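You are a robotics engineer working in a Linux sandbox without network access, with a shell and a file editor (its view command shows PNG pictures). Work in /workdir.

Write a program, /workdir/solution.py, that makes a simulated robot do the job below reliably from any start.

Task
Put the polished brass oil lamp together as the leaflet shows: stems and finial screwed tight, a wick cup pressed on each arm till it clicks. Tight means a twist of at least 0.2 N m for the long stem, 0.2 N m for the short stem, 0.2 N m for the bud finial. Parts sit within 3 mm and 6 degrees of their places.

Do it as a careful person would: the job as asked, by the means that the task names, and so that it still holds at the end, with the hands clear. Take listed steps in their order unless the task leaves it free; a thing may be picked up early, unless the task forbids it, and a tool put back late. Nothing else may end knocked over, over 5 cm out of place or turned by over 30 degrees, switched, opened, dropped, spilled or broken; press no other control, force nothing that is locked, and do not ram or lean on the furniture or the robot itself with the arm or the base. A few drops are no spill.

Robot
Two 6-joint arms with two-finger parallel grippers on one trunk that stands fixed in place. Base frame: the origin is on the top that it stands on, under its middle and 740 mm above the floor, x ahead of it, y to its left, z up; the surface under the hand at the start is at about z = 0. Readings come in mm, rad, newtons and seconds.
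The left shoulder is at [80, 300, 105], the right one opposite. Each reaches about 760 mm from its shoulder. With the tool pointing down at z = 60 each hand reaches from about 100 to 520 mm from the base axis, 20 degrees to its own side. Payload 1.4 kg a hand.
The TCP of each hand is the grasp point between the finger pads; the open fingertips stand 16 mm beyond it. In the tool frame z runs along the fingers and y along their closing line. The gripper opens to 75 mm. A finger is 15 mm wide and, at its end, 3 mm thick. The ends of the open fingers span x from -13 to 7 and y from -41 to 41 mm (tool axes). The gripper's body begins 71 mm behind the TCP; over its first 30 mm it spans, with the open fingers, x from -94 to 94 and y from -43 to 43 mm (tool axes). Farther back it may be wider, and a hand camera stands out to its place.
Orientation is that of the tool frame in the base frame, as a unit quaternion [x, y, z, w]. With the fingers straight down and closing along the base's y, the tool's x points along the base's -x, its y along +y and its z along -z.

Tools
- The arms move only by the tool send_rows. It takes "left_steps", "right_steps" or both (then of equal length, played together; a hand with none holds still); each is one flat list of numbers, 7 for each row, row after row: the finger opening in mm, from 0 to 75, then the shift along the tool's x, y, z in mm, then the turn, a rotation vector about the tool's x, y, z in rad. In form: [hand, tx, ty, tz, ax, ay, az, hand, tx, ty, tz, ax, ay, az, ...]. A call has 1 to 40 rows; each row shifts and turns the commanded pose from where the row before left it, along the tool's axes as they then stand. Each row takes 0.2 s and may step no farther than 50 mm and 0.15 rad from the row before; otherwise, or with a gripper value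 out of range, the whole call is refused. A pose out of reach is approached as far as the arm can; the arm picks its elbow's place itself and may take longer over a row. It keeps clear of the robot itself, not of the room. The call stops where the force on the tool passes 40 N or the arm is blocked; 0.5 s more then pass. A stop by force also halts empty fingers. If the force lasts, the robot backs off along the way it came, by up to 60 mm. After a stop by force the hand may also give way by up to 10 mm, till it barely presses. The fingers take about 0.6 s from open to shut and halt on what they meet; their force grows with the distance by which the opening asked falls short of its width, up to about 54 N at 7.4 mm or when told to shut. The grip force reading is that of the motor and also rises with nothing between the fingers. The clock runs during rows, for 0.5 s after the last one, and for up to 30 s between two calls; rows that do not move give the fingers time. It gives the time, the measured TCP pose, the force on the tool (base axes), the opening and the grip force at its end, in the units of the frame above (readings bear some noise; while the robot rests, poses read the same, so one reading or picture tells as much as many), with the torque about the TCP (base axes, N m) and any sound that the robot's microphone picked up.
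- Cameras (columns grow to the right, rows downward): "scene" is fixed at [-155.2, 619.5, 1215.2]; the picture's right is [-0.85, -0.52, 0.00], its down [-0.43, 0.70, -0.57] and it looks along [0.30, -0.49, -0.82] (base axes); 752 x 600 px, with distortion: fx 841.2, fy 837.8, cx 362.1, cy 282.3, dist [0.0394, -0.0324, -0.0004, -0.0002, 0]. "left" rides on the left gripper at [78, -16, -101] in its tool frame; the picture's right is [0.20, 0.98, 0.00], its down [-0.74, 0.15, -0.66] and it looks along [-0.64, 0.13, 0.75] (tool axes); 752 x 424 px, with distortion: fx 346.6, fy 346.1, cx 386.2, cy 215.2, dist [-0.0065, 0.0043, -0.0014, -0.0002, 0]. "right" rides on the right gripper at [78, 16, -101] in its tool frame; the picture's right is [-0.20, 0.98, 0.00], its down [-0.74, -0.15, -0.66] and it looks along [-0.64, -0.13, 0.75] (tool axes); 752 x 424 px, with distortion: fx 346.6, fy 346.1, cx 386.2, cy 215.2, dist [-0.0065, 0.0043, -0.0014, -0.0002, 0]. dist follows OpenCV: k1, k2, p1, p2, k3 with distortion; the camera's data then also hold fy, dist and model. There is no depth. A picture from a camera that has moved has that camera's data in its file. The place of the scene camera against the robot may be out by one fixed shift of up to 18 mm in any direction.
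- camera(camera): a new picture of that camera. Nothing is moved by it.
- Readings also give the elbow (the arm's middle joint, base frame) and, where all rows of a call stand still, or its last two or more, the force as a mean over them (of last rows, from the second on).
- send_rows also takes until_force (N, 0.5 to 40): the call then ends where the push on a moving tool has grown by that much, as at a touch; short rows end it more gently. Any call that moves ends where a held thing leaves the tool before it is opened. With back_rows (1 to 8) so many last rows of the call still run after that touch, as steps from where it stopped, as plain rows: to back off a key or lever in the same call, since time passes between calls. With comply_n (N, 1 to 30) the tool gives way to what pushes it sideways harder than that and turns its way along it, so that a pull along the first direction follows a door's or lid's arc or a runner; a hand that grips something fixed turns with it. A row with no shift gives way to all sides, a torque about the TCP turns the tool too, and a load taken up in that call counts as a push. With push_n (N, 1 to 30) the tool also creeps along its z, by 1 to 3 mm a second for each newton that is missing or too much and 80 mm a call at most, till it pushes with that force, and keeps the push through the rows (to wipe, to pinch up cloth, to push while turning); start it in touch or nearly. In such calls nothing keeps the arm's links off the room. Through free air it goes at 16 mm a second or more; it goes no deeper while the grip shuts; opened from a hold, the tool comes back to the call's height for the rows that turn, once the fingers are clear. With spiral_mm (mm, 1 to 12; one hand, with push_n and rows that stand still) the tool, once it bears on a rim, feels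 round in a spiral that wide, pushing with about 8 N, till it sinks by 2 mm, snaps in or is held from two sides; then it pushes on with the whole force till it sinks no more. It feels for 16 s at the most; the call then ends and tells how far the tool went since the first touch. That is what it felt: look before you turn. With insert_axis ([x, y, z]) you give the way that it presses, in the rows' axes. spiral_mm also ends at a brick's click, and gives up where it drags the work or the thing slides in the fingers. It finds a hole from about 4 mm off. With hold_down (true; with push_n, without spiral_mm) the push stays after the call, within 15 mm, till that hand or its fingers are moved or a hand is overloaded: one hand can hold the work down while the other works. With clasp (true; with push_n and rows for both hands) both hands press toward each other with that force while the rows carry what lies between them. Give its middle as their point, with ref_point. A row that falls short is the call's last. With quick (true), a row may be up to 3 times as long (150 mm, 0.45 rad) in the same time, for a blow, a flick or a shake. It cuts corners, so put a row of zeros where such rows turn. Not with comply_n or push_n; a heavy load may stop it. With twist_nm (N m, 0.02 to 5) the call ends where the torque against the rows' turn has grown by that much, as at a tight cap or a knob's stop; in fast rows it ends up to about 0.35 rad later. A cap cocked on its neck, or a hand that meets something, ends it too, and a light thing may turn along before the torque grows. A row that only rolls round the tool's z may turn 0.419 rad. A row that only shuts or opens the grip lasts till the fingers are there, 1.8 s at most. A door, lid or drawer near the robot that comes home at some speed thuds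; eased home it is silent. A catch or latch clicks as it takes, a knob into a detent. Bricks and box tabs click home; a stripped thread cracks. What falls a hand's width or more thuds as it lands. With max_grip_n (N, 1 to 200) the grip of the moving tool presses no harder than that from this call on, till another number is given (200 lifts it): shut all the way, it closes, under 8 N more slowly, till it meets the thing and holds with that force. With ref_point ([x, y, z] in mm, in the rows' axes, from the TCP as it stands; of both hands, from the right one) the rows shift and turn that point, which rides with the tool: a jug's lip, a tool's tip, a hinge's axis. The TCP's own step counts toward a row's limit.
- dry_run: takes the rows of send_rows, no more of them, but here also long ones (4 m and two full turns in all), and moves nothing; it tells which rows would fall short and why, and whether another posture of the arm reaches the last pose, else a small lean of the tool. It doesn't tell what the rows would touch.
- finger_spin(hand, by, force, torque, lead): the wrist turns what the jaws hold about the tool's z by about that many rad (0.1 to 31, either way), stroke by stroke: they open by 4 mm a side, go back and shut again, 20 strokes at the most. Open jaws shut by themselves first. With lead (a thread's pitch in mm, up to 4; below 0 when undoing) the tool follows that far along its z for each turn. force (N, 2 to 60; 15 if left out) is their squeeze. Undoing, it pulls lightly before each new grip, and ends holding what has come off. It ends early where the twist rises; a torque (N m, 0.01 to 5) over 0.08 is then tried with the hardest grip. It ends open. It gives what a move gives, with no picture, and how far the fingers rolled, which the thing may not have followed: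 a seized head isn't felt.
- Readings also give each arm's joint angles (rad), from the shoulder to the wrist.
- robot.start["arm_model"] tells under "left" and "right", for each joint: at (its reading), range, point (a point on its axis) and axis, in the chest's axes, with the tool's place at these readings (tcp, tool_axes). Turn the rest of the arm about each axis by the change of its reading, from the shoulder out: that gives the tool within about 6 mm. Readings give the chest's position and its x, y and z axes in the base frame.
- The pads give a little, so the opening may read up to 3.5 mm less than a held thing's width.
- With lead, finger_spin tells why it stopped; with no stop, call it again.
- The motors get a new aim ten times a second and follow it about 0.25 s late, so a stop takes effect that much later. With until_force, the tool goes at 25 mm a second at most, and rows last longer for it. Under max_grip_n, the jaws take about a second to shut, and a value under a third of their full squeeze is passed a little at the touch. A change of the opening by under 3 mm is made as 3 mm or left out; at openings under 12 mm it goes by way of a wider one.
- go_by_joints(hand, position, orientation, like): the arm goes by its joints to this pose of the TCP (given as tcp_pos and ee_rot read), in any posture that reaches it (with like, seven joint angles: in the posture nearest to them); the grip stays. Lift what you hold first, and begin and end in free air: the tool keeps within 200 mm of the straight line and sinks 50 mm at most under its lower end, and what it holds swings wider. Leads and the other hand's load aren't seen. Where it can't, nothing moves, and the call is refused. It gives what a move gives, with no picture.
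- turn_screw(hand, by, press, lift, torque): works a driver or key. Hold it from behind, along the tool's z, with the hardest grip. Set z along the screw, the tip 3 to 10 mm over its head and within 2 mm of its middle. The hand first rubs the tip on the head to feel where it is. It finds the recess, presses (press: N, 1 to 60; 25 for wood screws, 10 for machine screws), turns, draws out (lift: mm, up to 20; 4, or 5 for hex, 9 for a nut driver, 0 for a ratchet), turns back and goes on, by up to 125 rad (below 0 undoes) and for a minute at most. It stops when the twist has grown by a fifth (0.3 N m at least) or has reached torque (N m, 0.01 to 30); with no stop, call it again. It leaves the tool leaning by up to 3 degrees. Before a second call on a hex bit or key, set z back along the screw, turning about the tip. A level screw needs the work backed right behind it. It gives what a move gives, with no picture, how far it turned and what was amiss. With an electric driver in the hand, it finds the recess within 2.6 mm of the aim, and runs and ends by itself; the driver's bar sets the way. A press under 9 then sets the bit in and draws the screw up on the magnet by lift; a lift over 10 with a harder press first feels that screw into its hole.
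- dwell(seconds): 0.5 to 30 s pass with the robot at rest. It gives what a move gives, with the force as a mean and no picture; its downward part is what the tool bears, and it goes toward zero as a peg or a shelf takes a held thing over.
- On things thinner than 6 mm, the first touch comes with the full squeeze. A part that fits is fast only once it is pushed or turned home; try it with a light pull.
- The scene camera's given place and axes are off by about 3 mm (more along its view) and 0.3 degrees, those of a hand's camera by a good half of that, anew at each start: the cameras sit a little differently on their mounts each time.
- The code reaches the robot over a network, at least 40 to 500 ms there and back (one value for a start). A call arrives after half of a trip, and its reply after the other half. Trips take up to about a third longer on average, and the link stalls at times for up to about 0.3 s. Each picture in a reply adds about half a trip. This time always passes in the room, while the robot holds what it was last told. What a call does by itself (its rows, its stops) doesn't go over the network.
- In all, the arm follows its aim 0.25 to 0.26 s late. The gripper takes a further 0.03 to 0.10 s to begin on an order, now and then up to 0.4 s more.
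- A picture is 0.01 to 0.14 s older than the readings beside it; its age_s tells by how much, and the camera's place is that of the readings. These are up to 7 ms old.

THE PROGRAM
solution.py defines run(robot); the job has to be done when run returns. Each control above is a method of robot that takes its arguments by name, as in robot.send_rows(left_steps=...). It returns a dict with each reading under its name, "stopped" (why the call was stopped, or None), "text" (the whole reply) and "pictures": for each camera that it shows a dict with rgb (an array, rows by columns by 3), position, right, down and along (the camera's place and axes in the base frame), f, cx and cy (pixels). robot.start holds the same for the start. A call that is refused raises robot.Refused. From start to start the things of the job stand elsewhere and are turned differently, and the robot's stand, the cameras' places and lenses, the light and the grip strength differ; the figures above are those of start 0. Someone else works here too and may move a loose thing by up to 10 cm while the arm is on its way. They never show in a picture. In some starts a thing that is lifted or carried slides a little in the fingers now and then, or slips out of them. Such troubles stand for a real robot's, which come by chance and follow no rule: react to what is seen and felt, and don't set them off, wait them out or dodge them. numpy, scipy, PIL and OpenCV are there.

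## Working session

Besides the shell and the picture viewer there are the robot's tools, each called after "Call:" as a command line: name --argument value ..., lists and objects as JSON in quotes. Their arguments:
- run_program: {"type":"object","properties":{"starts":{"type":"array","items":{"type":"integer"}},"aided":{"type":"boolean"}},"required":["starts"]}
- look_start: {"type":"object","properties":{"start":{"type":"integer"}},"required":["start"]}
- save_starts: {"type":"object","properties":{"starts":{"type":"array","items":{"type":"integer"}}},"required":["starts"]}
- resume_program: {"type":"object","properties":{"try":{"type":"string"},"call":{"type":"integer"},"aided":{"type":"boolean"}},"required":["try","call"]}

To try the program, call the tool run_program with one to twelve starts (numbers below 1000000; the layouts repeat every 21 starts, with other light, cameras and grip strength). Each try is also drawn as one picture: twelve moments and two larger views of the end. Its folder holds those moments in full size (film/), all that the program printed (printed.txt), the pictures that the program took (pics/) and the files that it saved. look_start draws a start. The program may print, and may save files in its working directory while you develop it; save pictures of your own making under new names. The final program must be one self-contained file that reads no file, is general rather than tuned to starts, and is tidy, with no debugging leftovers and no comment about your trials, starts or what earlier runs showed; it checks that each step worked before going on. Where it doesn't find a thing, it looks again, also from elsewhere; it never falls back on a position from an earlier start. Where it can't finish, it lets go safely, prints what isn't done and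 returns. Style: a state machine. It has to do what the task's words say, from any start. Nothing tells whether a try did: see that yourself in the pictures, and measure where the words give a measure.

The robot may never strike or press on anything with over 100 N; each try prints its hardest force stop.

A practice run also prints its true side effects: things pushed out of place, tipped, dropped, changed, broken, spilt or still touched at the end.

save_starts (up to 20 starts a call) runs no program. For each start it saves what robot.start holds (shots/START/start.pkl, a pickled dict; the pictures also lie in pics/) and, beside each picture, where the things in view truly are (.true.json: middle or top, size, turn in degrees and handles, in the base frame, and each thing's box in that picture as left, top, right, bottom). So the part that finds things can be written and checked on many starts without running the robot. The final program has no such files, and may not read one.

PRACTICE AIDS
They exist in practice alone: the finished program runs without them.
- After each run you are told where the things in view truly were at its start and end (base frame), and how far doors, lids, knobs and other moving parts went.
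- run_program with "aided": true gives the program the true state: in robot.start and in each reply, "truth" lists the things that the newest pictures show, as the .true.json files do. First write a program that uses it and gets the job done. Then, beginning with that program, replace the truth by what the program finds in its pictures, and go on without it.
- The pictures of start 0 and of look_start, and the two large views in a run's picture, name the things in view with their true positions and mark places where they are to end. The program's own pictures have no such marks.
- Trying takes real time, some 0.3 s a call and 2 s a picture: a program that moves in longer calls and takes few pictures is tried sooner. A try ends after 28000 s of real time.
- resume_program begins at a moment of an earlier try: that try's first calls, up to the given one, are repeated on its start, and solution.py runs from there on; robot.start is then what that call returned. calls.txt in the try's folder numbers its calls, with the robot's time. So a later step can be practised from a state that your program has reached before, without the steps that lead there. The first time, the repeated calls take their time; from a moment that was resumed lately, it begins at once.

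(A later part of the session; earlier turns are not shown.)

```bash
cd /workdir && cat src/e_world.py
```

```text
LEAFLET_WIDTH, LEAFLET_DEPTH, LEAFLET_HEIGHT, LEAFLET_LEAN = 420.0, 193.0, 265.0, 0.577


def resting_sigma(pose, across, yaw):
    """Uncertainty of a part on the table, given that of its place and its direction."""
    if 0.1 < tilt_of(pose) < 3:
        return [across, across, 0.7, 0.015, 0.015, yaw]
    return [across, across, 0.25, 0.002, 0.002, yaw]


class World:
    """What the cameras have shown so far."""

    def __init__(self, robot):
        self.robot = robot
        self.belief = Belief()
        self.hands = {side: Hand(self.belief, side) for side in SIDES}
        self.scene_camera = None
        self.parts = []
        self.foot = None
        self.leads = []                 # places of brass that has not been recognised
        self.bad_poses = []             # tool poses at which something has gone wrong
        self.missed = False             # whether a part has been missing from where it was seen
        self.dropped = set()            # kinds of which one has fallen
        self.leaflet, self.leaflet_pixel, self.leaflet_evidence = None, None, -1.0
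        self.scene_table = False        # where the scene camera has shown the table
        self.table_axes = np.eye(2)
        self.table_corners = (STAND[:, None, :2] + circle(60, 0, 8)[:, :2]).reshape(-1, 2)
        self.last_scene = None
        self.unseen = np.zeros((0, 3))  # places on the table that a search has still to look at
        self.strictness = 1.0           # scales the detail that it takes to be sure of a part

    def loose(self, kind=None):
        return [part for part in self.parts if not part.parent and part is not self.foot and kind in (None, part.kind)]

    def sure_parts(self):
        return [part for part in self.parts if part.sure]

    def doubts(self):
        """Places of brass that has not been recognised for certain."""
        return self.leads + [part.centre for part in self.loose() if not part.sure]

    def lamp(self, name=None):
        """The foot and what is on it."""
        return [part for part in self.parts
                if (part is self.foot or isinstance(part.parent, Part)) and name in (None, part.kind.name)]

    def forget(self, part):
        self.parts.remove(part)
        self.belief.remove(part)

    def start_afresh(self):
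        """Forgets the parts and what they have shown about the errors of the arms and the cameras."""
        while self.parts:
            self.forget(self.parts[0])
        for frame in self.belief.frames:
            frame.reset()
        self.foot, self.leads, self.missed = None, [], False

    def spread(self, frame, against, point):
        """Jacobian and covariance of one frame's pose against another, about a point."""
        jacobian = frame.jacobian(point) - against.jacobian(point)
        return jacobian, jacobian @ self.belief.cov @ jacobian.T

    def take_picture(self, name):
        data = self.robot.camera(camera=name)["pictures"][name]
        if name == "scene" and not self.scene_camera:
            pose = shift(data["position"])
            pose[:3, :3] = Rotation.from_matrix(np.c_[data["right"], data["down"], data["along"]]).as_matrix()
            self.scene_camera = Frame(self.belief, None, pose, [10, 10, 10, 0.006, 0.006, 0.006])
        camera = self.scene_camera if name == "scene" else self.hands[name].camera
        picture = Picture(data, camera, list(self.hands.values()))
        if name == "scene":
            self.last_scene = picture
        self._find_table(picture)
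        return picture

    def look(self, name):
        """Takes a picture and brings everything up to date. Returns the parts that were found in it."""
        picture = self.take_picture(name)
        seen = self._track(picture) + self._discover(picture)
        if len(self.unseen):
            self.unseen = self.unseen[[not self._in_view(picture, place, 0.85, cover)
                                       for cover in [picture.cover(self.lamp())] for place in self.unseen]]
        return seen

    def _in_view(self, picture, place, detail, cover):
        around = place + circle(25, 0, 6)
        return (picture.detail(place) > detail and self._steep(picture, place) and picture.inside(picture.pixels(place))
                and not picture.hidden(around).any() and not sample(cover, picture.pixels(around)).all())

    def _measure(self, picture, part, new=False):
        """Fits a part and takes the fit in if it is good. The wider the search, the better it has to be."""
        jacobian, cov = self.spread(part, picture.camera, part.centre)
        others = picture.cover(other for other in self.parts if other is not part)
        fit = picture.fit(part.kind, part.pose, 2 * cov, others)
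        if fit.good:
            surprise = fit.twist @ np.linalg.pinv(cov, 1e-12) @ fit.twist
            if new:
                part.loosen([60, 60, 0, 0, 0, 0])
            elif np.trace(cov[:3, :3]) > 6 ** 2 and fit.score < 0.9 - 0.35 * fit.shown * (surprise < 16):
                return NO_FIT
            trust = min(1.0, 12 / (6 + surprise))
            self.belief.update(jacobian, trust * fit.information, trust * fit.pull)
        return fit

    def _track(self, picture):
        def prominence(part):
            rim = apply(part.pose, circle(part.kind.radius, part.kind.height / 2, 8))
            return part.kind.size * picture.detail(part.centre) * (0.1 + np.mean(~picture.hidden(rim)))

        seen = []
        for part in sorted(self.sure_parts(), key=prominence, reverse=True):
            detail = picture.detail(part.centre)
            if detail * part.kind.size < 10 or detail < 0.6 and picture.camera is not self.scene_camera:
                continue
            fit = self._measure(picture, part)
            if fit.good:
                seen.append(part)
            elif not part.parent and fit.score < 0.5 and fit.shown > 0.3:
                area = picture.cover([part]) > 0
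                gone = area.any() and picture.table[area].mean() > 0.4
                self.missed |= gone
                if part is self.foot:
                    part.loosen(gone * np.array([35, 35, 0, 0, 0, 0.3]))
                elif gone or fit.shown > 0.7 and detail > 1.1 and self._steep(picture, part.centre):
                    self.forget(part)
                    self.leads.append(part.centre)
        return seen

    @staticmethod
    def _steep(picture, point):
        return unit(origin(picture.camera.pose) - point)[2] > 0.33

    def _blobs(self, picture):
        """Patches of brass on the table that no known part explains, the largest first, with their places."""
        brass = (picture.brass > 0.5) & ~grown(picture.cover(self.parts), 3)
        _, labels, stats, middles = cv2.connectedComponentsWithStats(shrunk(grown(brass, 1), 1).astype(np.uint8))
        for label in 1 + np.argsort(-stats[1:, cv2.CC_STAT_AREA]):
            place = picture.at_height(middles[label], 10)
            reach = min(norm(place - origin(hand.parent.pose)) for hand in self.hands.values())
            if (stats[label, cv2.CC_STAT_AREA] > 170 * picture.detail(place) ** 2 and reach < 770
                    and self.from_edge(place) > -150 and self._steep(picture, place)):
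                blob = labels == label
                if picture.table[grown(blob, 4) & ~grown(blob, 2)].mean() > 0.3:
                    borders = cv2.findContours(blob.astype(np.uint8), cv2.RETR_EXTERNAL, cv2.CHAIN_APPROX_NONE)[0]
                    yield cv2.drawContours(blob.astype(np.uint8), borders, -1, 1, -1) > 0, place

    def _discover(self, picture):
        """Recognises the brass that no sure part explains. Guesses are dropped where this picture shows more."""
        cover = picture.cover(self.sure_parts())
        self.leads = [lead for lead in self.leads if not self._in_view(picture, lead, 0.9, cover)]
        for part in self.loose():
            if not part.sure and self._in_view(picture, part.centre, min(1.1 * part.detail, 1.05), cover):
                self.forget(part)
        found = []
        for blob, place in self._blobs(picture):
            others = picture.cover(self.parts)
            if others[blob].mean() > 128:
                continue
            fitted = Counter(part.kind.name for part in self.parts if part.parent or part is self.foot)
            kinds = [kind for name, kind in KINDS.items() if fitted[name] < (5 if name == "cup" else 1)]
            quality, kind, pose, shown = picture.recognise(blob, others, kinds, self.dropped)
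            likely = quality > 0.72 and shown > 0.4
            sure = (quality > 0.82 and shown > (0.6 if kind.size > 110 or quality > 0.97 else 0.85)
                    and picture.detail(place) * kind.size > self.strictness * (48 if 50 < kind.size < 110 else 38))
            if sure or likely and self._vacant(place, 0):
                found.append(self._add(picture, kind, pose, sure))
            elif self._vacant(place, 10) and all(norm(place - lead) > 40 for lead in self.leads):
                self.leads.append(place)
        return [part for part in found if part in self.parts]

    def _vacant(self, place, margin):
        return all(norm((place - part.centre)[:2]) > part.kind.size / 2 + margin
                   for part in self.parts if not part.parent)

    def _add(self, picture, kind, pose, sure):
        part = Part(self.belief, kind, laid(pose, rest_of(kind, pose)), resting_sigma(pose, 8, 0.1))
        part.sure, part.detail = sure, picture.detail(part.centre)
        for other in self.loose():
            twin = sure and other.kind is kind and kind.name != "cup"
            overlap = 0.8 * min(kind.radius, other.kind.radius) if other.sure else kind.radius + 8
            if twin or norm((other.centre - part.centre)[:2]) < overlap:
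                self.forget(other)
                self.leads.append(other.centre)
        self.parts.append(part)
        self.leads = [lead for lead in self.leads if self._vacant(lead, 10)]
        if sure:
            self._measure(picture, part, new=True)
            if kind.name == "foot":
                self.foot = part
        return part

    def _find_table(self, picture):
        """The table is taken to be a rectangle round all that was seen of it, turned to follow its edges."""
        places = np.stack(np.meshgrid(np.arange(-600, 1400, 10), np.arange(-1200, 1200, 10), [0]), -1)[:, :, 0]
        pixels, from_scene = picture.pixels(places), picture.camera is self.scene_camera
        redness = sample(picture.redness * picture.table, pixels) * picture.inside(pixels)
        redness *= from_scene or unit(origin(picture.camera.pose) - places)[..., 2] > 0.68
        if not redness.any():
            return
        table = grown(shrunk(redness > 0.6 * np.percentile(redness[redness > 0], 80), 3), 3)
        _, labels, stats, _ = cv2.connectedComponentsWithStats(table.astype(np.uint8))
        table &= stats[labels, cv2.CC_STAT_AREA] > (300 if from_scene else 80)
        points = np.vstack([places[table][:, :2], self.table_corners])
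        self.table_corners = points[ConvexHull(points).vertices]
        if from_scene:
            self.scene_table |= table & picture.inside(pixels, 25)

            def on_edges(axes):
                along, ends = places[self.scene_table][:, :2] @ axes, self.table_corners @ axes
                return ((along < ends.min(0) + 25) | (along > ends.max(0) - 25)).sum()

            self.table_axes = max(spin("z", np.arange(-45, 45) * DEG)[:, :2, :2], key=on_edges)

    def from_edge(self, points):
        """How far points are inside the edge of the table."""
        along, ends = points[..., :2] @ self.table_axes, self.table_corners @ self.table_axes
        return np.minimum(along - ends.min(0), ends.max(0) - along).min(-1)

    def find_leaflet(self):
        """Searches the last scene picture for the leaflet, and keeps the best find of all pictures."""
        def best(candidates, count):
            poses = spin("z", candidates[:, 0] * DEG) @ shift(candidates[:, [1, 2, 0]] * (1, 1, 0))
            evidence = np.concatenate([self._leaflet_evidence(poses[i:i + 800]) for i in range(0, len(poses), 800)])
            order = np.argsort(-evidence)[:count]
            return candidates[order], poses[order[0]], evidence[order[0]]

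        everywhere = np.stack(grid(np.arange(-70, 71, 5), np.arange(380, 760, 14), np.arange(-560, 561, 40)), -1)
        candidates = best(everywhere, 40)[0]
        for step in (1, 1, 0.5, 0.25):
            around = np.stack(grid([-2.5, 0, 2.5], [-12, -5, 0, 5, 12], [-20, 0, 20]), -1) * step
            candidates, pose, evidence = best((candidates[:, None] + around).reshape(-1, 3), 20)
        if evidence > self.leaflet_evidence:
            self.leaflet, self.leaflet_evidence = pose, evidence
            self.leaflet_pixel = self.last_scene.pixels(origin(pose))

    def leaflet_pose(self):
        """The middle of the leaflet's lower edge, with x pointing into it."""
        return shift(self.last_scene.at_height(self.leaflet_pixel, 0) - origin(self.leaflet)) @ self.leaflet

    def _leaflet_evidence(self, poses):
        """How well the leaflet's pale, leaning sheet at each pose stands out in the last scene picture."""
        picture = self.last_scene
        across, up = np.linspace(-1, 1, 11) * (LEAFLET_WIDTH / 2 - 15), np.linspace(20, LEAFLET_HEIGHT - 20, 4)
        border = np.array([(0, y, 0, 0, -1) for y in across] + [(LEAFLET_HEIGHT, y, 1, 0, 1) for y in across[::2]]
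                          + [(z, side * LEAFLET_WIDTH / 2, 1, side, 0) for z in up for side in (-1, 1)])
        z, y, free, out_y, out_z = border.T
        edge, outward = np.c_[LEAFLET_LEAN * z, y, z], 11 * np.c_[LEAFLET_LEAN * out_z, out_y, out_z]
        shown = ~picture.hidden(apply(poses, edge).reshape(-1, 3)).reshape(len(poses), -1)
        inner, outer = (picture.pixels(apply(poses, edge + sign * outward)) for sign in (-1, 1))
        pale = np.log(cv2.morphologyEx(picture.rgb[..., 2], cv2.MORPH_CLOSE, np.ones((5, 5))) + 10)
        step = np.clip((sample(pale, inner) - sample(pale, outer)) / 0.2, -0.3, 1)
        table = picture.table.astype(np.float32)
        return (shown * step * (1 - sample(table, inner)) * np.maximum(free, sample(table, outer))).mean(1)
```

```bash
cd /workdir && cat src/f_arm.py
```

```text
# ------------------------------------------------------------------------------------------------------ motion

OVERHANG = 140.0                        # farther beyond the table's edge there may be a wall
MOST_BIAS = 15.0                        # how far the command may lead the hand to make up for friction and sag


class Trouble(Exception):
    """A step did not go as planned."""


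class NoWay(Trouble):
    """A motion was not begun because it cannot be carried out."""


class Blocked(Trouble):
    """A motion was cut short."""


class Slipped(Trouble):
    """The held part has left the fingers."""


def part_balls(kind):
    """Balls (x, y, z, radius) that fill a part."""
    balls = []
    for radius, bottom, top in kind.cylinders:
        if radius > 25:
            size = min((top - bottom) / 2 + 3, 11)
            balls += [(*p, size) for p in circle(radius - size + 2, (bottom + top) / 2, 18)]
            balls += [(*p, size) for p in circle(radius / 2, (bottom + top) / 2, 8)]
        else:
            count = int((top - bottom) / 18) + 1
            balls += [(0, 0, bottom + (top - bottom) * (i + 0.5) / count, radius) for i in range(count)]
    return np.array(balls)


def part_cylinders(kind, pose):
    """Upright cylinders (x, y, radius, bottom, top) round a part."""
    if tilt_of(pose) < 0.2:
        return [(*origin(pose)[:2], r, pose[2, 3] + bottom, pose[2, 3] + top) for r, bottom, top in kind.cylinders]
    balls = part_balls(kind)
    return [(x, y, r, z - r, z + r) for (x, y, z), r in zip(apply(pose, balls[:, :3]), balls[:, 3] + 1)]


def distances(points, others):
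    return np.sqrt(np.abs((points ** 2).sum(-1)[..., None] - 2 * points @ others.T + (others ** 2).sum(-1)))


class Room:
    """The obstacles that one arm has to keep clear of, as they stand now."""

    def __init__(self, arm, without=(), alone=False, extra=()):
        world, self.arm = arm.world, arm
        self.things = np.array([*extra] + [c for part in world.parts if part not in without and part is not arm.load
                                for c in part_cylinders(part.kind, part.pose)]
                               + [(x, y, 30, 0, 30 if world.foot else 95) for x, y, _ in world.leads]).reshape(-1, 5)
        self.to_leaflet = inverse(world.leaflet_pose())
        self.other = None if alone else arm.other.balls(arm.other.hand.read, arm.other.opening, arm.other.load)

    def clearance(self, q, opening, load=None, low=False):
        """Least distance to any obstacle for each set of joint angles. With low, fingertips may touch the table."""
        if len(q) > 200:
            return np.concatenate([self.clearance(q[i:i + 200], opening, load, low) for i in range(0, len(q), 200)])
        centres, radii = self.arm.balls(q, opening, load)

        def from_cylinders(cylinders):
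            across = distances(centres[..., :2], cylinders[:, :2]) - cylinders[:, 2]
            up = np.maximum(cylinders[:, 3] - centres[..., 2:], centres[..., 2:] - cylinders[:, 4])
            return np.where((across > 0) & (up > 0), np.hypot(across, up), np.maximum(across, up)).min(-1, initial=500)

        plinths = [norm(np.maximum(0, np.abs(centres - (x, y, 0)) - PLINTH)) for x, y in STAND[3:, :2]]
        table, stand = centres[..., 2].copy(), (np.min([from_cylinders(STAND), *plinths], 0) - 8 + radii) / 2
        table[:, LINK_BALLS:LINK_BALLS + FINGERTIP_BALLS] += 40 * low
        stand[:, :UPPER_ARM_BALLS] = 500
        own = norm(centres[:, LINK_BALLS:, None] - centres[:, None, :UPPER_ARM_BALLS]) - radii[:UPPER_ARM_BALLS]
        stand[:, LINK_BALLS:] = np.minimum(stand[:, LINK_BALLS:], own.min(-1))
        x, y, z = np.moveaxis(apply(self.to_leaflet, centres), -1, 0)
        leaflet = np.max([(LEAFLET_LEAN * z - x - 8) / np.hypot(1, LEAFLET_LEAN), np.abs(y) - LEAFLET_WIDTH / 2 - 15,
                          z - LEAFLET_HEIGHT - 10, x - LEAFLET_DEPTH], 0)
        walls = self.arm.world.from_edge(centres) + OVERHANG
        gaps = np.min([from_cylinders(self.things), table, stand, leaflet, walls], 0)
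        if self.other:
            gaps = np.minimum(gaps, (distances(centres, self.other[0]) - self.other[1]).min(-1) - 30)
        return (gaps - radii).min(-1)

    def route(self, start, goal, rng):
        """Joint angles of the corners of a free path, with as wide a berth as can be had."""
        for berth, tries in ((25, 120), (12, 300), (7, 700)):
            path = Router(self, np.array([start, goal]), berth, rng).search(tries)
            if path:
                return path[1:]
        raise NoWay("there is no free path")


class Router:
    """Grows a tree of free postures from each end of a way until the two meet."""

    def __init__(self, room, ends, berth, rng):
        self.room, self.arm, self.ends, self.berth, self.rng = room, room.arm, ends, berth, rng
        self.at_ends = room.clearance(ends, self.arm.opening, self.arm.load)

    def free_line(self, a, b):
        """The postures from a toward b as far as they are free, and whether that is all the way."""
        line = np.linspace(a, b, 2 + int(norm((b - a) * JOINT_REACH) / 11))
        for first in range(1, len(line), 16):
            q = line[first:first + 16]
            needed = (self.at_ends - 1.5 + 1.4 * self.berth * distances(q, self.ends)).min(1, initial=self.berth)
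            free = self.room.clearance(q, self.arm.opening, self.arm.load) > needed
            if not free.all():
                return line[:first + free.argmin()], False
        return line, True

    def random_posture(self, near):
        arm, rng = self.arm, self.rng
        between = self.ends[0] + rng.uniform(-0.1, 1.1) * (self.ends[1] - self.ends[0])
        swing = between[0] + rng.normal(0, 0.3)
        place = towards(swing) * rng.uniform(200, 450) + rng.uniform(150, 400) * Z
        high = shift(place) @ attitude(swing, rng.uniform(0.4, 1.3))
        choices = [backward(high), between + rng.normal(0, 0.25, 6), near + rng.normal(0, 50, 6) / JOINT_REACH,
                   arm.solve(shift(rng.normal(0, 45, 3) + 50 * Z) @ arm.pose_at(near))]
        return np.clip(choices[rng.integers(4)], JOINT_MIN + 0.03, JOINT_MAX - 0.03)

    def search(self, tries):
        if self.free_line(*self.ends)[1]:
            return list(self.ends)
        trees = [[[end]] for end in self.ends]          # for each posture of a tree, the path to it

        def extend(tree, target):
            path = tree[norm((np.array([path[-1] for path in tree]) - target) * JOINT_REACH).argmin()]
            line, reached = self.free_line(path[-1], target)
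            if len(line) > 1:
                tree.append(path + [line[-1 if reached else (len(line) * 3) // 4]])
            return len(line) > 1, reached

        for attempt in range(tries):
            tree, other = trees[attempt % 2], trees[1 - attempt % 2]
            target = self.random_posture(tree[self.rng.integers(len(tree))][-1])
            if extend(tree, target)[0] and extend(other, tree[-1][-1])[1]:
                return self.shortened(trees[0][-1] + trees[1][-1][-2::-1])
        return None

    def shortened(self, path):
        for _ in range(3):
            for i in range(len(path) - 2, 0, -1):
                before, here, after = path[i - 1:i + 2]
                nearer = (before + 3 * here + after) / 5
                if self.free_line(before, after)[1]:
                    del path[i]
                elif self.free_line(nearer, before)[1] and self.free_line(nearer, after)[1]:
                    path[i] = nearer
        return path


def slack(q):
    """How far joint angles are from their nearest limit."""
    return (np.minimum(q - JOINT_MIN, JOINT_MAX - q)).min(-1)


class Arm:
    """Moves one arm. Joint angles are those of the readings, poses are true ones as far as they are known."""

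    def __init__(self, robot, world, side):
        self.robot, self.world, self.side, self.hand = robot, world, side, world.hands[side]
        self.rng = np.random.default_rng(0)
        self.other = self.load = None
        self.push = np.zeros(3)         # force that the hand is to put on what it touches
        self.heard = ""
        self.in_step = True             # whether the commanded pose is known exactly
        self.read(robot.start)
        self.opening = min(self.width, 75)
        self._restart()

    def read(self, reply):
        self.reply = reply
        q = np.array(reply[self.side + "_joint angles"])[[0, 1, 3, 4, 5, 6]] - (0, 0, 0, 0, np.pi / 2, 0)
        q[[0, 4, 5]] *= -SIDES[self.side]
        self.width = reply[self.side + "_gripper_width"]
        self.force = np.array(reply[self.side + "_contact_force"])
        self.torque = np.array(reply[self.side + "_wrist_torque"])
        self.hand.follow(q, round(self.width))

    def _restart(self):
        """Goes on from a command that equals the readings."""
        self.goal = self.sent = self.hand.read
        self.bias = np.zeros(6)

    def solve(self, pose):
        return backward(inverse(self.hand.parent.pose) @ pose) - self.hand.joints + self.hand.read

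    def pose_at(self, q):
        return self.hand.parent.pose @ forward(q + self.hand.joints - self.hand.read)[0]

    @property
    def aim(self):
        return self.pose_at(self.goal)

    def balls(self, q, opening, load):
        """Centres and radii of balls that fill the links, the hand and its load."""
        base = self.hand.parent.pose
        tool, joints = forward(q + self.hand.joints - self.hand.read)
        links, link_radii = link_balls(joints)
        balls = hand_balls(self.side, round(self.width if load else opening))
        if load:
            carried = part_balls(load.kind)
            balls = np.vstack([balls, np.c_[apply(load.local, carried[:, :3]), carried[:, 3]]])
        return apply(base, np.concatenate([links, apply(tool, balls[:, :3])], -2)), np.r_[link_radii, balls[:, 3]]

    def give(self, q, force):
        """How far the soft joints have to be commanded beyond q for the hand to exert a force."""
        return joint_torques(q, origin(forward(q)[0]), force) / STIFFNESS

    def carry(self, part):
        self.load, self.hand.mass = part, part.kind.mass if part else 0.0

    def send(self, path, **options):
        """Runs through joint angles, one row for each. Returns whether a stop asked for in options came."""
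        force = self.push + 9.81 * self.hand.mass * Z
        commands = [self.sent]
        for q in [self.sent] * int(slack(self.sent) < 0.005) + [q + self.bias + self.give(q, force) for q in path]:
            q = np.clip(q, JOINT_MIN + 0.01, JOINT_MAX - 0.01)
            step = inverse(forward(commands[-1])[0]) @ forward(q)[0]
            count = 1 + int(max(norm(origin(step)) / 42, norm(turn_vector(step)) / 0.13))
            commands += list(np.linspace(commands[-1], q, count + 1)[1:])
        poses = forward(np.array(commands))[0]
        steps = inverse(poses[:-1]) @ poses[1:]
        rows = np.c_[np.full(len(steps), self.opening), origin(steps), turn_vector(steps)]
        self.goal, self.sent = path[-1], commands[-1]
        for first in range(0, len(rows), 40):
            reply = self.robot.send_rows(**{self.side + "_steps": rows[first:first + 40].ravel().tolist()}, **options)
            self.read(reply)
            self.other.read(reply)
            self.heard += str(reply.get("heard", ""))
            short = [key for key in reply if "out of reach" in key]
            if reply["stopped"] or short:
                return self._stopped(reply["stopped"] or str(reply[short[0]]), "torque grew" in str(reply["stopped"]))
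        if self.load and self.width < 6:
            raise Slipped(f"the {self.load.kind.title} slipped out of the fingers")
        return False

    def _stopped(self, reason, expected):
        aim, lead = self.aim, self.sent - self.goal
        self._restart()
        self.in_step = "now the measured" in reason
        if not self.in_step:
            self.sent = self.sent + lead
        if "left the tool" in reason:
            raise Slipped(f"the {self.load.kind.title if self.load else 'part'} slipped out of the fingers")
        if not expected:
            self.world.bad_poses.append(aim)
            raise Blocked(reason)
        return True

    def line(self, pose, step=12.0, swing=0.08, **options):
        """Goes straight to a pose."""
        start = self.aim
        move, twist = origin(pose) - origin(start), turn_vector(pose @ inverse(start))
        count = 1 + int(max(norm(move) / step, norm(twist) / swing))
        return self.through([shift(move * s) @ about(origin(start), turn(twist * s)) @ start
                             for s in np.arange(1, count + 1) / count], **options)

    def through(self, poses, **options):
        path = self.solve(np.array(poses))
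        if slack(path).min() < -0.01:
            raise NoWay("a pose is out of reach")
        return self.send(path, **options)

    def settle(self, tolerance=1.0, tries=6, point=(0, 0, 0)):
        """Makes up for friction and sag until a point of the hand is where it is meant to be.
        Returns whether the hand is free to go there."""
        before = np.inf
        for attempt in range(tries):
            error = norm((apply(self.aim, point) - apply(self.hand.pose, point)) * (1, 1, 0.6))
            if error < tolerance:
                break
            if error > max(5, 0.75 * before):
                return False
            before = error
            bias = np.clip(self.bias + (0.9 if attempt == 0 else 0.7) * (self.goal - self.hand.read), -0.1, 0.1)
            self.bias = bias / max(1, norm(origin(self.pose_at(self.goal + bias)) - origin(self.aim)) / MOST_BIAS)
            self.send([self.goal])
        return True

    def relax(self):
        """Takes the strain out of an arm that leans on something."""
        self.push, self.bias = np.zeros(3), np.zeros(6)
        self.send([self.hand.read])

    def grip(self, opening):
        if abs(opening - self.opening) > 2:
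            self.opening = opening
            self.send([self.goal])

    def swing_to(self, q):
        """Goes straight to joint angles, starting and ending gently."""
        share = np.linspace(0, 1, 9)[:, None]
        poses = forward(self.goal + share * (q - self.goal))[0]
        steps = inverse(poses[:-1]) @ poses[1:]
        count = 2 + int(max(norm(origin(steps)).sum() / 28, norm(turn_vector(steps)).sum() / 0.085))
        share = np.cumsum(np.minimum(np.minimum(np.arange(count), np.arange(count)[::-1]) + 1, 3))
        self.send(self.goal + (share / share[-1])[:, None] * (q - self.goal))

    def travel(self, pose):
        """Goes to a pose round all obstacles."""
        goal = self.solve(pose)
        if slack(goal) < -0.01:
            raise NoWay("a pose is out of reach")
        if norm(goal - self.goal) > 0.03:
            self.bias = self.bias * bool(self.load)
            for q in Room(self).route(self.goal, goal, self.rng):
                start = self.goal
                try:
                    self.swing_to(q)
                except Blocked:
                    back = start - self.goal
                    self.swing_to(self.goal + back * 40 / max(40, norm(back * JOINT_REACH)))
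                    raise

    def lift(self, height):
        self.line(shift(height * Z) @ self.aim)

    def yields_to(self, pull):
        """Pulls lightly upward and tells whether the hand follows."""
        self.relax()
        before = self.hand.pose[2, 3]
        self.push = pull * Z
        self.send([self.goal] * 3)
        log("pull", self.hand.pose[2, 3] - before)  # DEV
        risen = self.hand.pose[2, 3] - before > 1.5 * pull
        self.relax()
        return risen

    def resting(self, outward=25 * DEG):
        swing = outward * SIDES[self.side]
        return backward(shift(210 * towards(swing) + 260 * Z) @ attitude(swing, 45 * DEG))

    def park(self):
        self.travel(self.pose_at(self.resting()))
        if not self.load:
            self.grip(75)
        if not self.in_step:
            self.in_step = True
            self.read(self.robot.go_by_joints(hand=self.side, position=list(self.reply[self.side + "_tcp_pos"]),
                                              orientation=list(self.reply[self.side + "_ee_rot"]),
                                              like=list(self.reply[self.side + "_joint angles"])))
            self._restart()
```

```bash
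cd /workdir && cat src/g_plan.py
```

```text
# ---------------------------------------------------------------------------------------------------- planning

# Where a part is gripped when it stands and when it lies (height on its axis), the opening that this reads as,
# the best pitch of the fingers against its axis, and how far out toward the fingertips it is held.
Grip = namedtuple("Grip", "standing lying width pitch reach", defaults=[0])
GRIPS = {
    "foot": Grip(55, 55, 7, 35), "dish": Grip(22, 15, 23.5, 35), "large": Grip(19, 13, 39.5, 35),
    "long": Grip(44, 6, 28.5, 62), "ring": Grip(26, 18, 24.5, 35), "small": Grip(18, 10, 28.5, 35),
    "short": Grip(36, 6, 26.5, 65), "star": Grip(23, 16, 23.5, 42), "finial": Grip(18, 6, 26.5, 68),
    "cup": Grip(21, 17, 35.3, 38, 7),
}
PITCHES = np.r_[np.arange(-175, 180, 10), 49, 52, 128, 131]
STANDOFF = 42.0
FIRST_TURN = 55 * DEG                   # starts a thread before the part is let go

Grasp = namedtuple("Grasp", "cost arm pitch hold opening")      # hold: the pose of the part in the tool frame
Sweep = namedtuple("Sweep", "cost arm pull opening tools end")


class Seat(namedtuple("Seat", "base local depth")):
    """A part's pose on another part, and how far above that it comes free of the rod or peg."""

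    @property
    def pose(self):
        return self.base.pose @ self.local

    @property
    def standoff(self):
        """The shift from the seat to where a part is clear of the lamp."""
        return shift((self.depth + 22) * Z + (origin(self.pose) - origin(self.base.pose)) * (0.4, 0.4, 0))


def open_width(kind, on_lamp=False):
    return GRIPS[kind.name].width + (13 if on_lamp else 22)


def strain(room, poses, opening, least, low=False):
    """Cost of passing through each row of tool poses: it grows near joint limits, obstacles and earlier trouble."""
    q = room.arm.solve(poses)
    spare = slack(q).min(1)
    cost, reached = np.full(len(q), np.inf), spare > 0.04
    if reached.any():
        gap = room.clearance(q[reached].reshape(-1, 6), opening, None, low).reshape(-1, q.shape[1]).min(1)
        cost[reached] = np.where(gap > least, 3 * np.exp(-spare[reached] / 0.13) + 5 * np.exp(-gap / 10)
                                 + 0.15 * norm(q[reached, 0, 4:]), np.inf)
    for bad in room.arm.world.bad_poses:
        cost += 2 * np.exp(-norm(norm((poses - bad) / (0.35, 0.35, 0.35, 60)))).max(1)
    return cost


def holds(kind, pitches, rest):
    """Poses of a resting part in the tool frame, for pitches of the fingers against its axis in degrees."""
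    grip = GRIPS[kind.name]
    point = grip.standing * Z - grip.reach * X if rest.tilt < 0.1 else grip.lying * Z
    return inverse(shift(point) @ attitude(0, np.asarray(pitches) * DEG))


def grasp_poses(kind, pose, pitches):
    """Tool poses that grip a resting part with the fingertips clear of the table, their pitches and how awkward
    they are. If no pitches are given, grasps that lean or take another place on the part are among them."""
    grip, rest = GRIPS[kind.name], rest_of(kind, pose)
    spins, leans, aside = np.arange(24) * 15 * DEG, [0], (grip.reach - 7) * X
    if rest.lying:
        spins, leans, aside = [0, np.pi], np.arange(-32, 33, 8) * DEG, kind.screwed * (grip.standing - grip.lying) * Z
    elif kind.name == "ring":
        spins = sum(grid((np.arange(5) + 0.5) * FIFTH, [-0.15, 0, 0.15]))
    choices = (PITCHES, leans, range(1 + aside.any())) if pitches is None else (pitches, [0], [0])
    spins, pitches, leans, moved = grid(spins, *choices)
    places = laid(pose, rest) @ spin("z", spins + leans) @ shift(moved[:, None] * aside)
    poses = places @ inverse(holds(kind, pitches, rest))
    down = poses[:, 2, 2] < -np.cos(56 * DEG)
    poses, half = poses[down], grip.width / 2 + 5
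    lowest = apply(poses, FINGER[:4, [0, 2, 1]] * (1, 0, 1))[..., 2].min(1) - half * np.abs(poses[:, 2, 1])
    back = np.maximum(0, 1 - lowest) / poses[:, 2, 2]
    return poses @ shift(back[:, None] * Z), pitches[down], (10 * leans ** 2 + moved * (6 if aside[2] else 1))[down]


def backed_off(poses, share=1.0):
    """Tool poses drawn back from a grasp on the table: up and toward the wrist, in the plane of the fingers."""
    way, across = STANDOFF * Z - 20 * poses[..., :3, 2] * (1, 1, 0), poses[..., :3, 1]
    return shift(share * (way - across * (way * across).sum(-1, keepdims=True))) @ poses


def approach(poses, count=4):
    return np.stack([backed_off(poses, share) for share in np.linspace(0, 1, count)], 1)


def squared(hold, kind):
    """A hold as the closing fingers make it: the part's axis in the middle between them."""
    axis = unit(hold[:3, 2] * (1, 0, 1))
    hold = shift(-hold[1, 3] * Y) @ about(origin(hold), turn(np.cross(hold[:3, 2], axis))) @ hold
    return hold @ spin("z", -np.arctan2(hold[1, 0], hold[1, 1])) if kind.round else hold


def grasps(room, kind, pose, pitches=None, least=1.0):
    """The best way for an arm to pick up a resting part, for each pitch that allows it."""
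    poses, pitches, awkward = grasp_poses(kind, pose, pitches)
    openings = open_width(kind) - np.array([0, 11])
    costs = np.array([strain(room, approach(poses), opening, least, low=True) + 2 * i
                      for i, opening in enumerate(openings)])
    cost = costs.min(0) + awkward
    best = [np.argmin(np.where(pitches == pitch, cost, np.inf)) for pitch in np.unique(pitches[np.isfinite(cost)])]
    return [Grasp(cost[i], room.arm, pitches[i], inverse(poses[i]) @ pose, openings[costs[:, i].argmin()])
            for i in best]


def fitting_room(arm, kind, without=()):
    return Room(arm, [*without, *arm.world.lamp("ring" if kind.name == "cup" else "")], alone=True)


def best_fitting(room, kind, hold, seat, ways=90):
    """The seat turned about its axis in that of so many ways which suits the arm best, after the cost of that."""
    spins = np.arange(ways) * 2 * np.pi / ways
    poses = seat.pose @ spin("z", spins)
    stages = [poses, shift((seat.depth + 15) * Z) @ poses, seat.standoff @ poses]
    if kind.screwed:
        stages.append(poses @ spin("z", -FIRST_TURN))
    tools = np.stack(stages, 1) @ inverse(hold)
    cost = strain(room, tools, open_width(kind, True), -3)
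    if kind.name == "cup":
        for i in np.flatnonzero(np.isfinite(cost)):
            q = room.arm.solve(tools[i, 0])
            cost[i] += 20 * max(0, -slack(q + room.arm.give(q, -32 * Z)))
    return cost.min(), seat._replace(local=seat.local @ spin("z", spins[cost.argmin()]))


def fitting_costs(arms, kind, seats):
    """For each arm and pitch that can bring a part to one of the seats, how hard that is."""
    costs = {}
    for arm in arms:
        room = fitting_room(arm, kind)
        for pitch in PITCHES[(PITCHES > 10) & (PITCHES < (90 if kind.screwed else 55))]:
            cost = min(best_fitting(room, kind, holds(kind, pitch, kind.usual_rest), seat)[0] for seat in seats)
            if np.isfinite(cost):
                costs[arm, pitch] = cost + ((pitch - GRIPS[kind.name].pitch) / 15) ** 2
    return costs


def direct_grasps(found, costs):
    """Those grasps after which a part can be fitted without being put down again, the best first."""
    return sorted((grasp._replace(cost=grasp.cost + costs[grasp.arm, grasp.pitch] - min(costs.values()))
                   for grasp in found if (grasp.arm, grasp.pitch) in costs), key=lambda grasp: grasp.cost)


def best_stroke(room, point, opening):
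    """First and last direction and the pitch of the fingers for turning something at a point."""
    yaws = heading(point - origin(room.arm.hand.parent.pose)) + np.arange(-60, 61, 5) * DEG
    best = (0.0, None)
    for pitch in np.array([55, 60, 50, 65, 70]) * DEG:
        free = strain(room, (shift(point) @ attitude(yaws, np.full(len(yaws), pitch)))[:, None], opening, -2) < 9
        for a, b in np.flatnonzero(np.diff(np.r_[0, free, 0])).reshape(-1, 2):
            if yaws[b - 1] - yaws[a] > best[0] + 0.1:
                best = (yaws[b - 1] - yaws[a], (yaws[b - 1], yaws[a], pitch))
    if best[0] < 0.5:
        raise Trouble("there is no room to turn the hand")
    return best[1]


def segment_distance(points, a, b):
    along = np.clip((points - a) @ (b - a) / max((b - a) @ (b - a), 1e-6), 0, 1)
    return norm((points - a - along[..., None] * (b - a))[..., :2])


def free_spots(world, without, radius, lane):
    """Places on the table where a thing of this radius is out of the way of the other parts and of the lane that
    the lamp needs, and how much room it has there."""
    spots = np.stack(grid(np.arange(140, 540, 25), np.arange(-550, 551, 25), [0]), -1).astype(float)
    gap = np.min([segment_distance(spots, *lane) - 95, norm(spots - lane[1]) - 125]
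                 + [norm((spots - other.centre)[:, :2]) - other.kind.size / 2
                    for other in world.loose() if other not in without]
                 + [norm((spots - lead)[:, :2]) - 40 for lead in world.leads]
                 + [norm(spots[:, :2] - post[:2]) - 130 for post in STAND]
                 + [-apply(inverse(world.leaflet_pose()), spots)[:, 0]], 0) - radius
    good = (gap > 25) & (world.from_edge(spots) > radius + 40)
    return spots[good], gap[good]


def best_sweep(room, place, radius, spots, pull):
    """How to slide a thing of this radius toward the nearest of some spots. The fingertips push it, or they pinch
    its near side and pull it."""
    way, aside, pitch = grid(np.arange(24) * 15 * DEG, np.arange(-90, 91, 10) * DEG, np.array([15, 30, 45]) * DEG)
    yaw = heading(place - origin(room.arm.hand.parent.pose)) + aside
    if pull:
        ahead, lead, length, opening, least = towards(yaw), 16, 65, 2 * radius + 10, -1.5
    else:
        ahead, lead, length, opening, least = towards(way), radius + 28, radius + 68, 16, 1.0
    starts, ends = place * (1, 1, 0) + 21 * Z - lead * ahead, place + (radius + 40) * towards(way)
    tools = shift(np.linspace(starts, starts + length * towards(way), 6, axis=1)) @ attitude(yaw, pitch)[:, None]
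    above = shift(60 * Z - 10 * ahead)[:, None]
    tools = np.concatenate([above @ tools[:, :1], tools, above @ tools[:, -1:]], 1)
    cost = strain(room, tools, opening, least, low=True) + distances(ends, spots).min(1, initial=500) / 20 + 2 * pitch
    cost[room.arm.world.from_edge(ends) < radius + 40] = np.inf
    best = cost.argmin()
    return Sweep(cost[best], room.arm, pull, opening, tools[best], ends[best])


def resting_poses(kind, spots, rest):
    """A part resting at each spot, turned in every direction: one row of poses for a spot."""
    yaws, signs = grid(np.arange(16) * np.pi / 8, [1, -1] if rest.lying else [1])
    poses = spin("z", yaws) @ spin("y", signs * rest.tilt)
    return shift(spots[:, None] + rest.height * Z - poses[:, :3, 2] * (1, 1, 0) * kind.height / 2) @ poses


def best_put_down(world, arm, part, hold, lane, costs):
    """Cost and pose for putting a held part down: near by and ready for a direct grasp."""
    kind = part.kind
    rooms = [Room(each, [part], alone=True) for each in (arm, arm.other)]
    spots, gaps = free_spots(world, [part], kind.size / 2, lane)
    poses, rough = [], []
    for rest in kind.rests:
        rows = resting_poses(kind, spots, rest)
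        poses.append(rows.reshape(-1, 4, 4))
        spare = np.max([slack(each.solve(approach(poses[-1] @ flip @ inverse(holds(kind, pitch, rest)), 2))).min(1)
                        - 0.1 * (extra - min(costs.values())) for (each, pitch), extra in costs.items()
                        for flip in spin("z", np.array([0, np.pi]))], 0).reshape(rows.shape[:2])
        if not rest.lying:
            spare[:] = spare.max(1, keepdims=True)
        cost = norm(spots - part.centre) / 300 + 3 * np.exp(-gaps / 30) + (rest.tilt - kind.usual_rest.tilt) ** 2
        rough.append((cost[:, None] + 3 * np.exp(-np.maximum(spare, -0.1) / 0.13)).ravel())
    poses, rough = np.concatenate(poses), np.concatenate(rough)
    tools = approach(poses @ inverse(squared(hold, kind)), 3)
    spare = slack(arm.solve(tools)).min(1)
    usable = np.flatnonzero((spare > 0.06) & (tools[:, 0, 2, 2] < -np.cos(57 * DEG)))
    order = usable[np.argsort((rough + 3 * np.exp(-np.maximum(spare, 0) / 0.13))[usable])][:600]
    cost = rough[order] + strain(rooms[0], tools[order], open_width(kind), 4, low=True)
    best, tried = (np.inf, None), []
    for i in np.argsort(cost):
        pose = poses[order[i]]
        if cost[i] + 0.5 >= best[0] or len(tried) == 40:
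            break
        if not any(np.allclose(pose[:, 2:], other[:, 2:], atol=0.01) for other in tried):
            tried.append(pose)
            found = [grasp for room in rooms
                     for grasp in grasps(room, kind, pose, [pitch for each, pitch in costs if each is room.arm])]
            total = cost[i] + min([grasp.cost for grasp in direct_grasps(found, costs)] + [10])
            best = (total, pose) if total < best[0] else best
    return best


def view_poses(room, point, distance, elevation, beyond):
    """Costs and tool poses from which the hand's camera sees a point, that many rad beyond the fingertips.
    For a steep view the hand is rolled about the line of sight."""
    arm = room.arm
    bearing, camera = heading(point - origin(arm.hand.parent.pose)), origin(arm.hand.camera.local)
    rolls = [-1.4, -1, 1, 1.4] if elevation > 40 * DEG else [0]
    yaw, down, far, roll = grid(np.arange(-75, 76, 25) * DEG, elevation + np.arange(-24, 25, 8) * DEG,
                                distance * np.array([0.85, 1, 1.2, 1.5, 1.9]), rolls)
    ray = apply(spin("y", -beyond), unit(-camera))
    tools = attitude(bearing + yaw, 52 * DEG - beyond - down) @ [turn(ray * angle) for angle in roll]
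    eyes = point - tools[:, :3, :3] @ ray * far[:, None]
    tools = shift(eyes - apply(tools, camera)) @ tools
    cost = strain(room, tools[:, None], 75, 18)
    behind_post = [segment_distance(0 * Z, point * (1, 1, 0), eye * (1, 1, 0)) < 60 for eye in eyes]
    return cost + 4 * np.abs(np.log(far / distance)) + 3 * np.abs(down - elevation) + 5 * np.array(behind_post), tools
```

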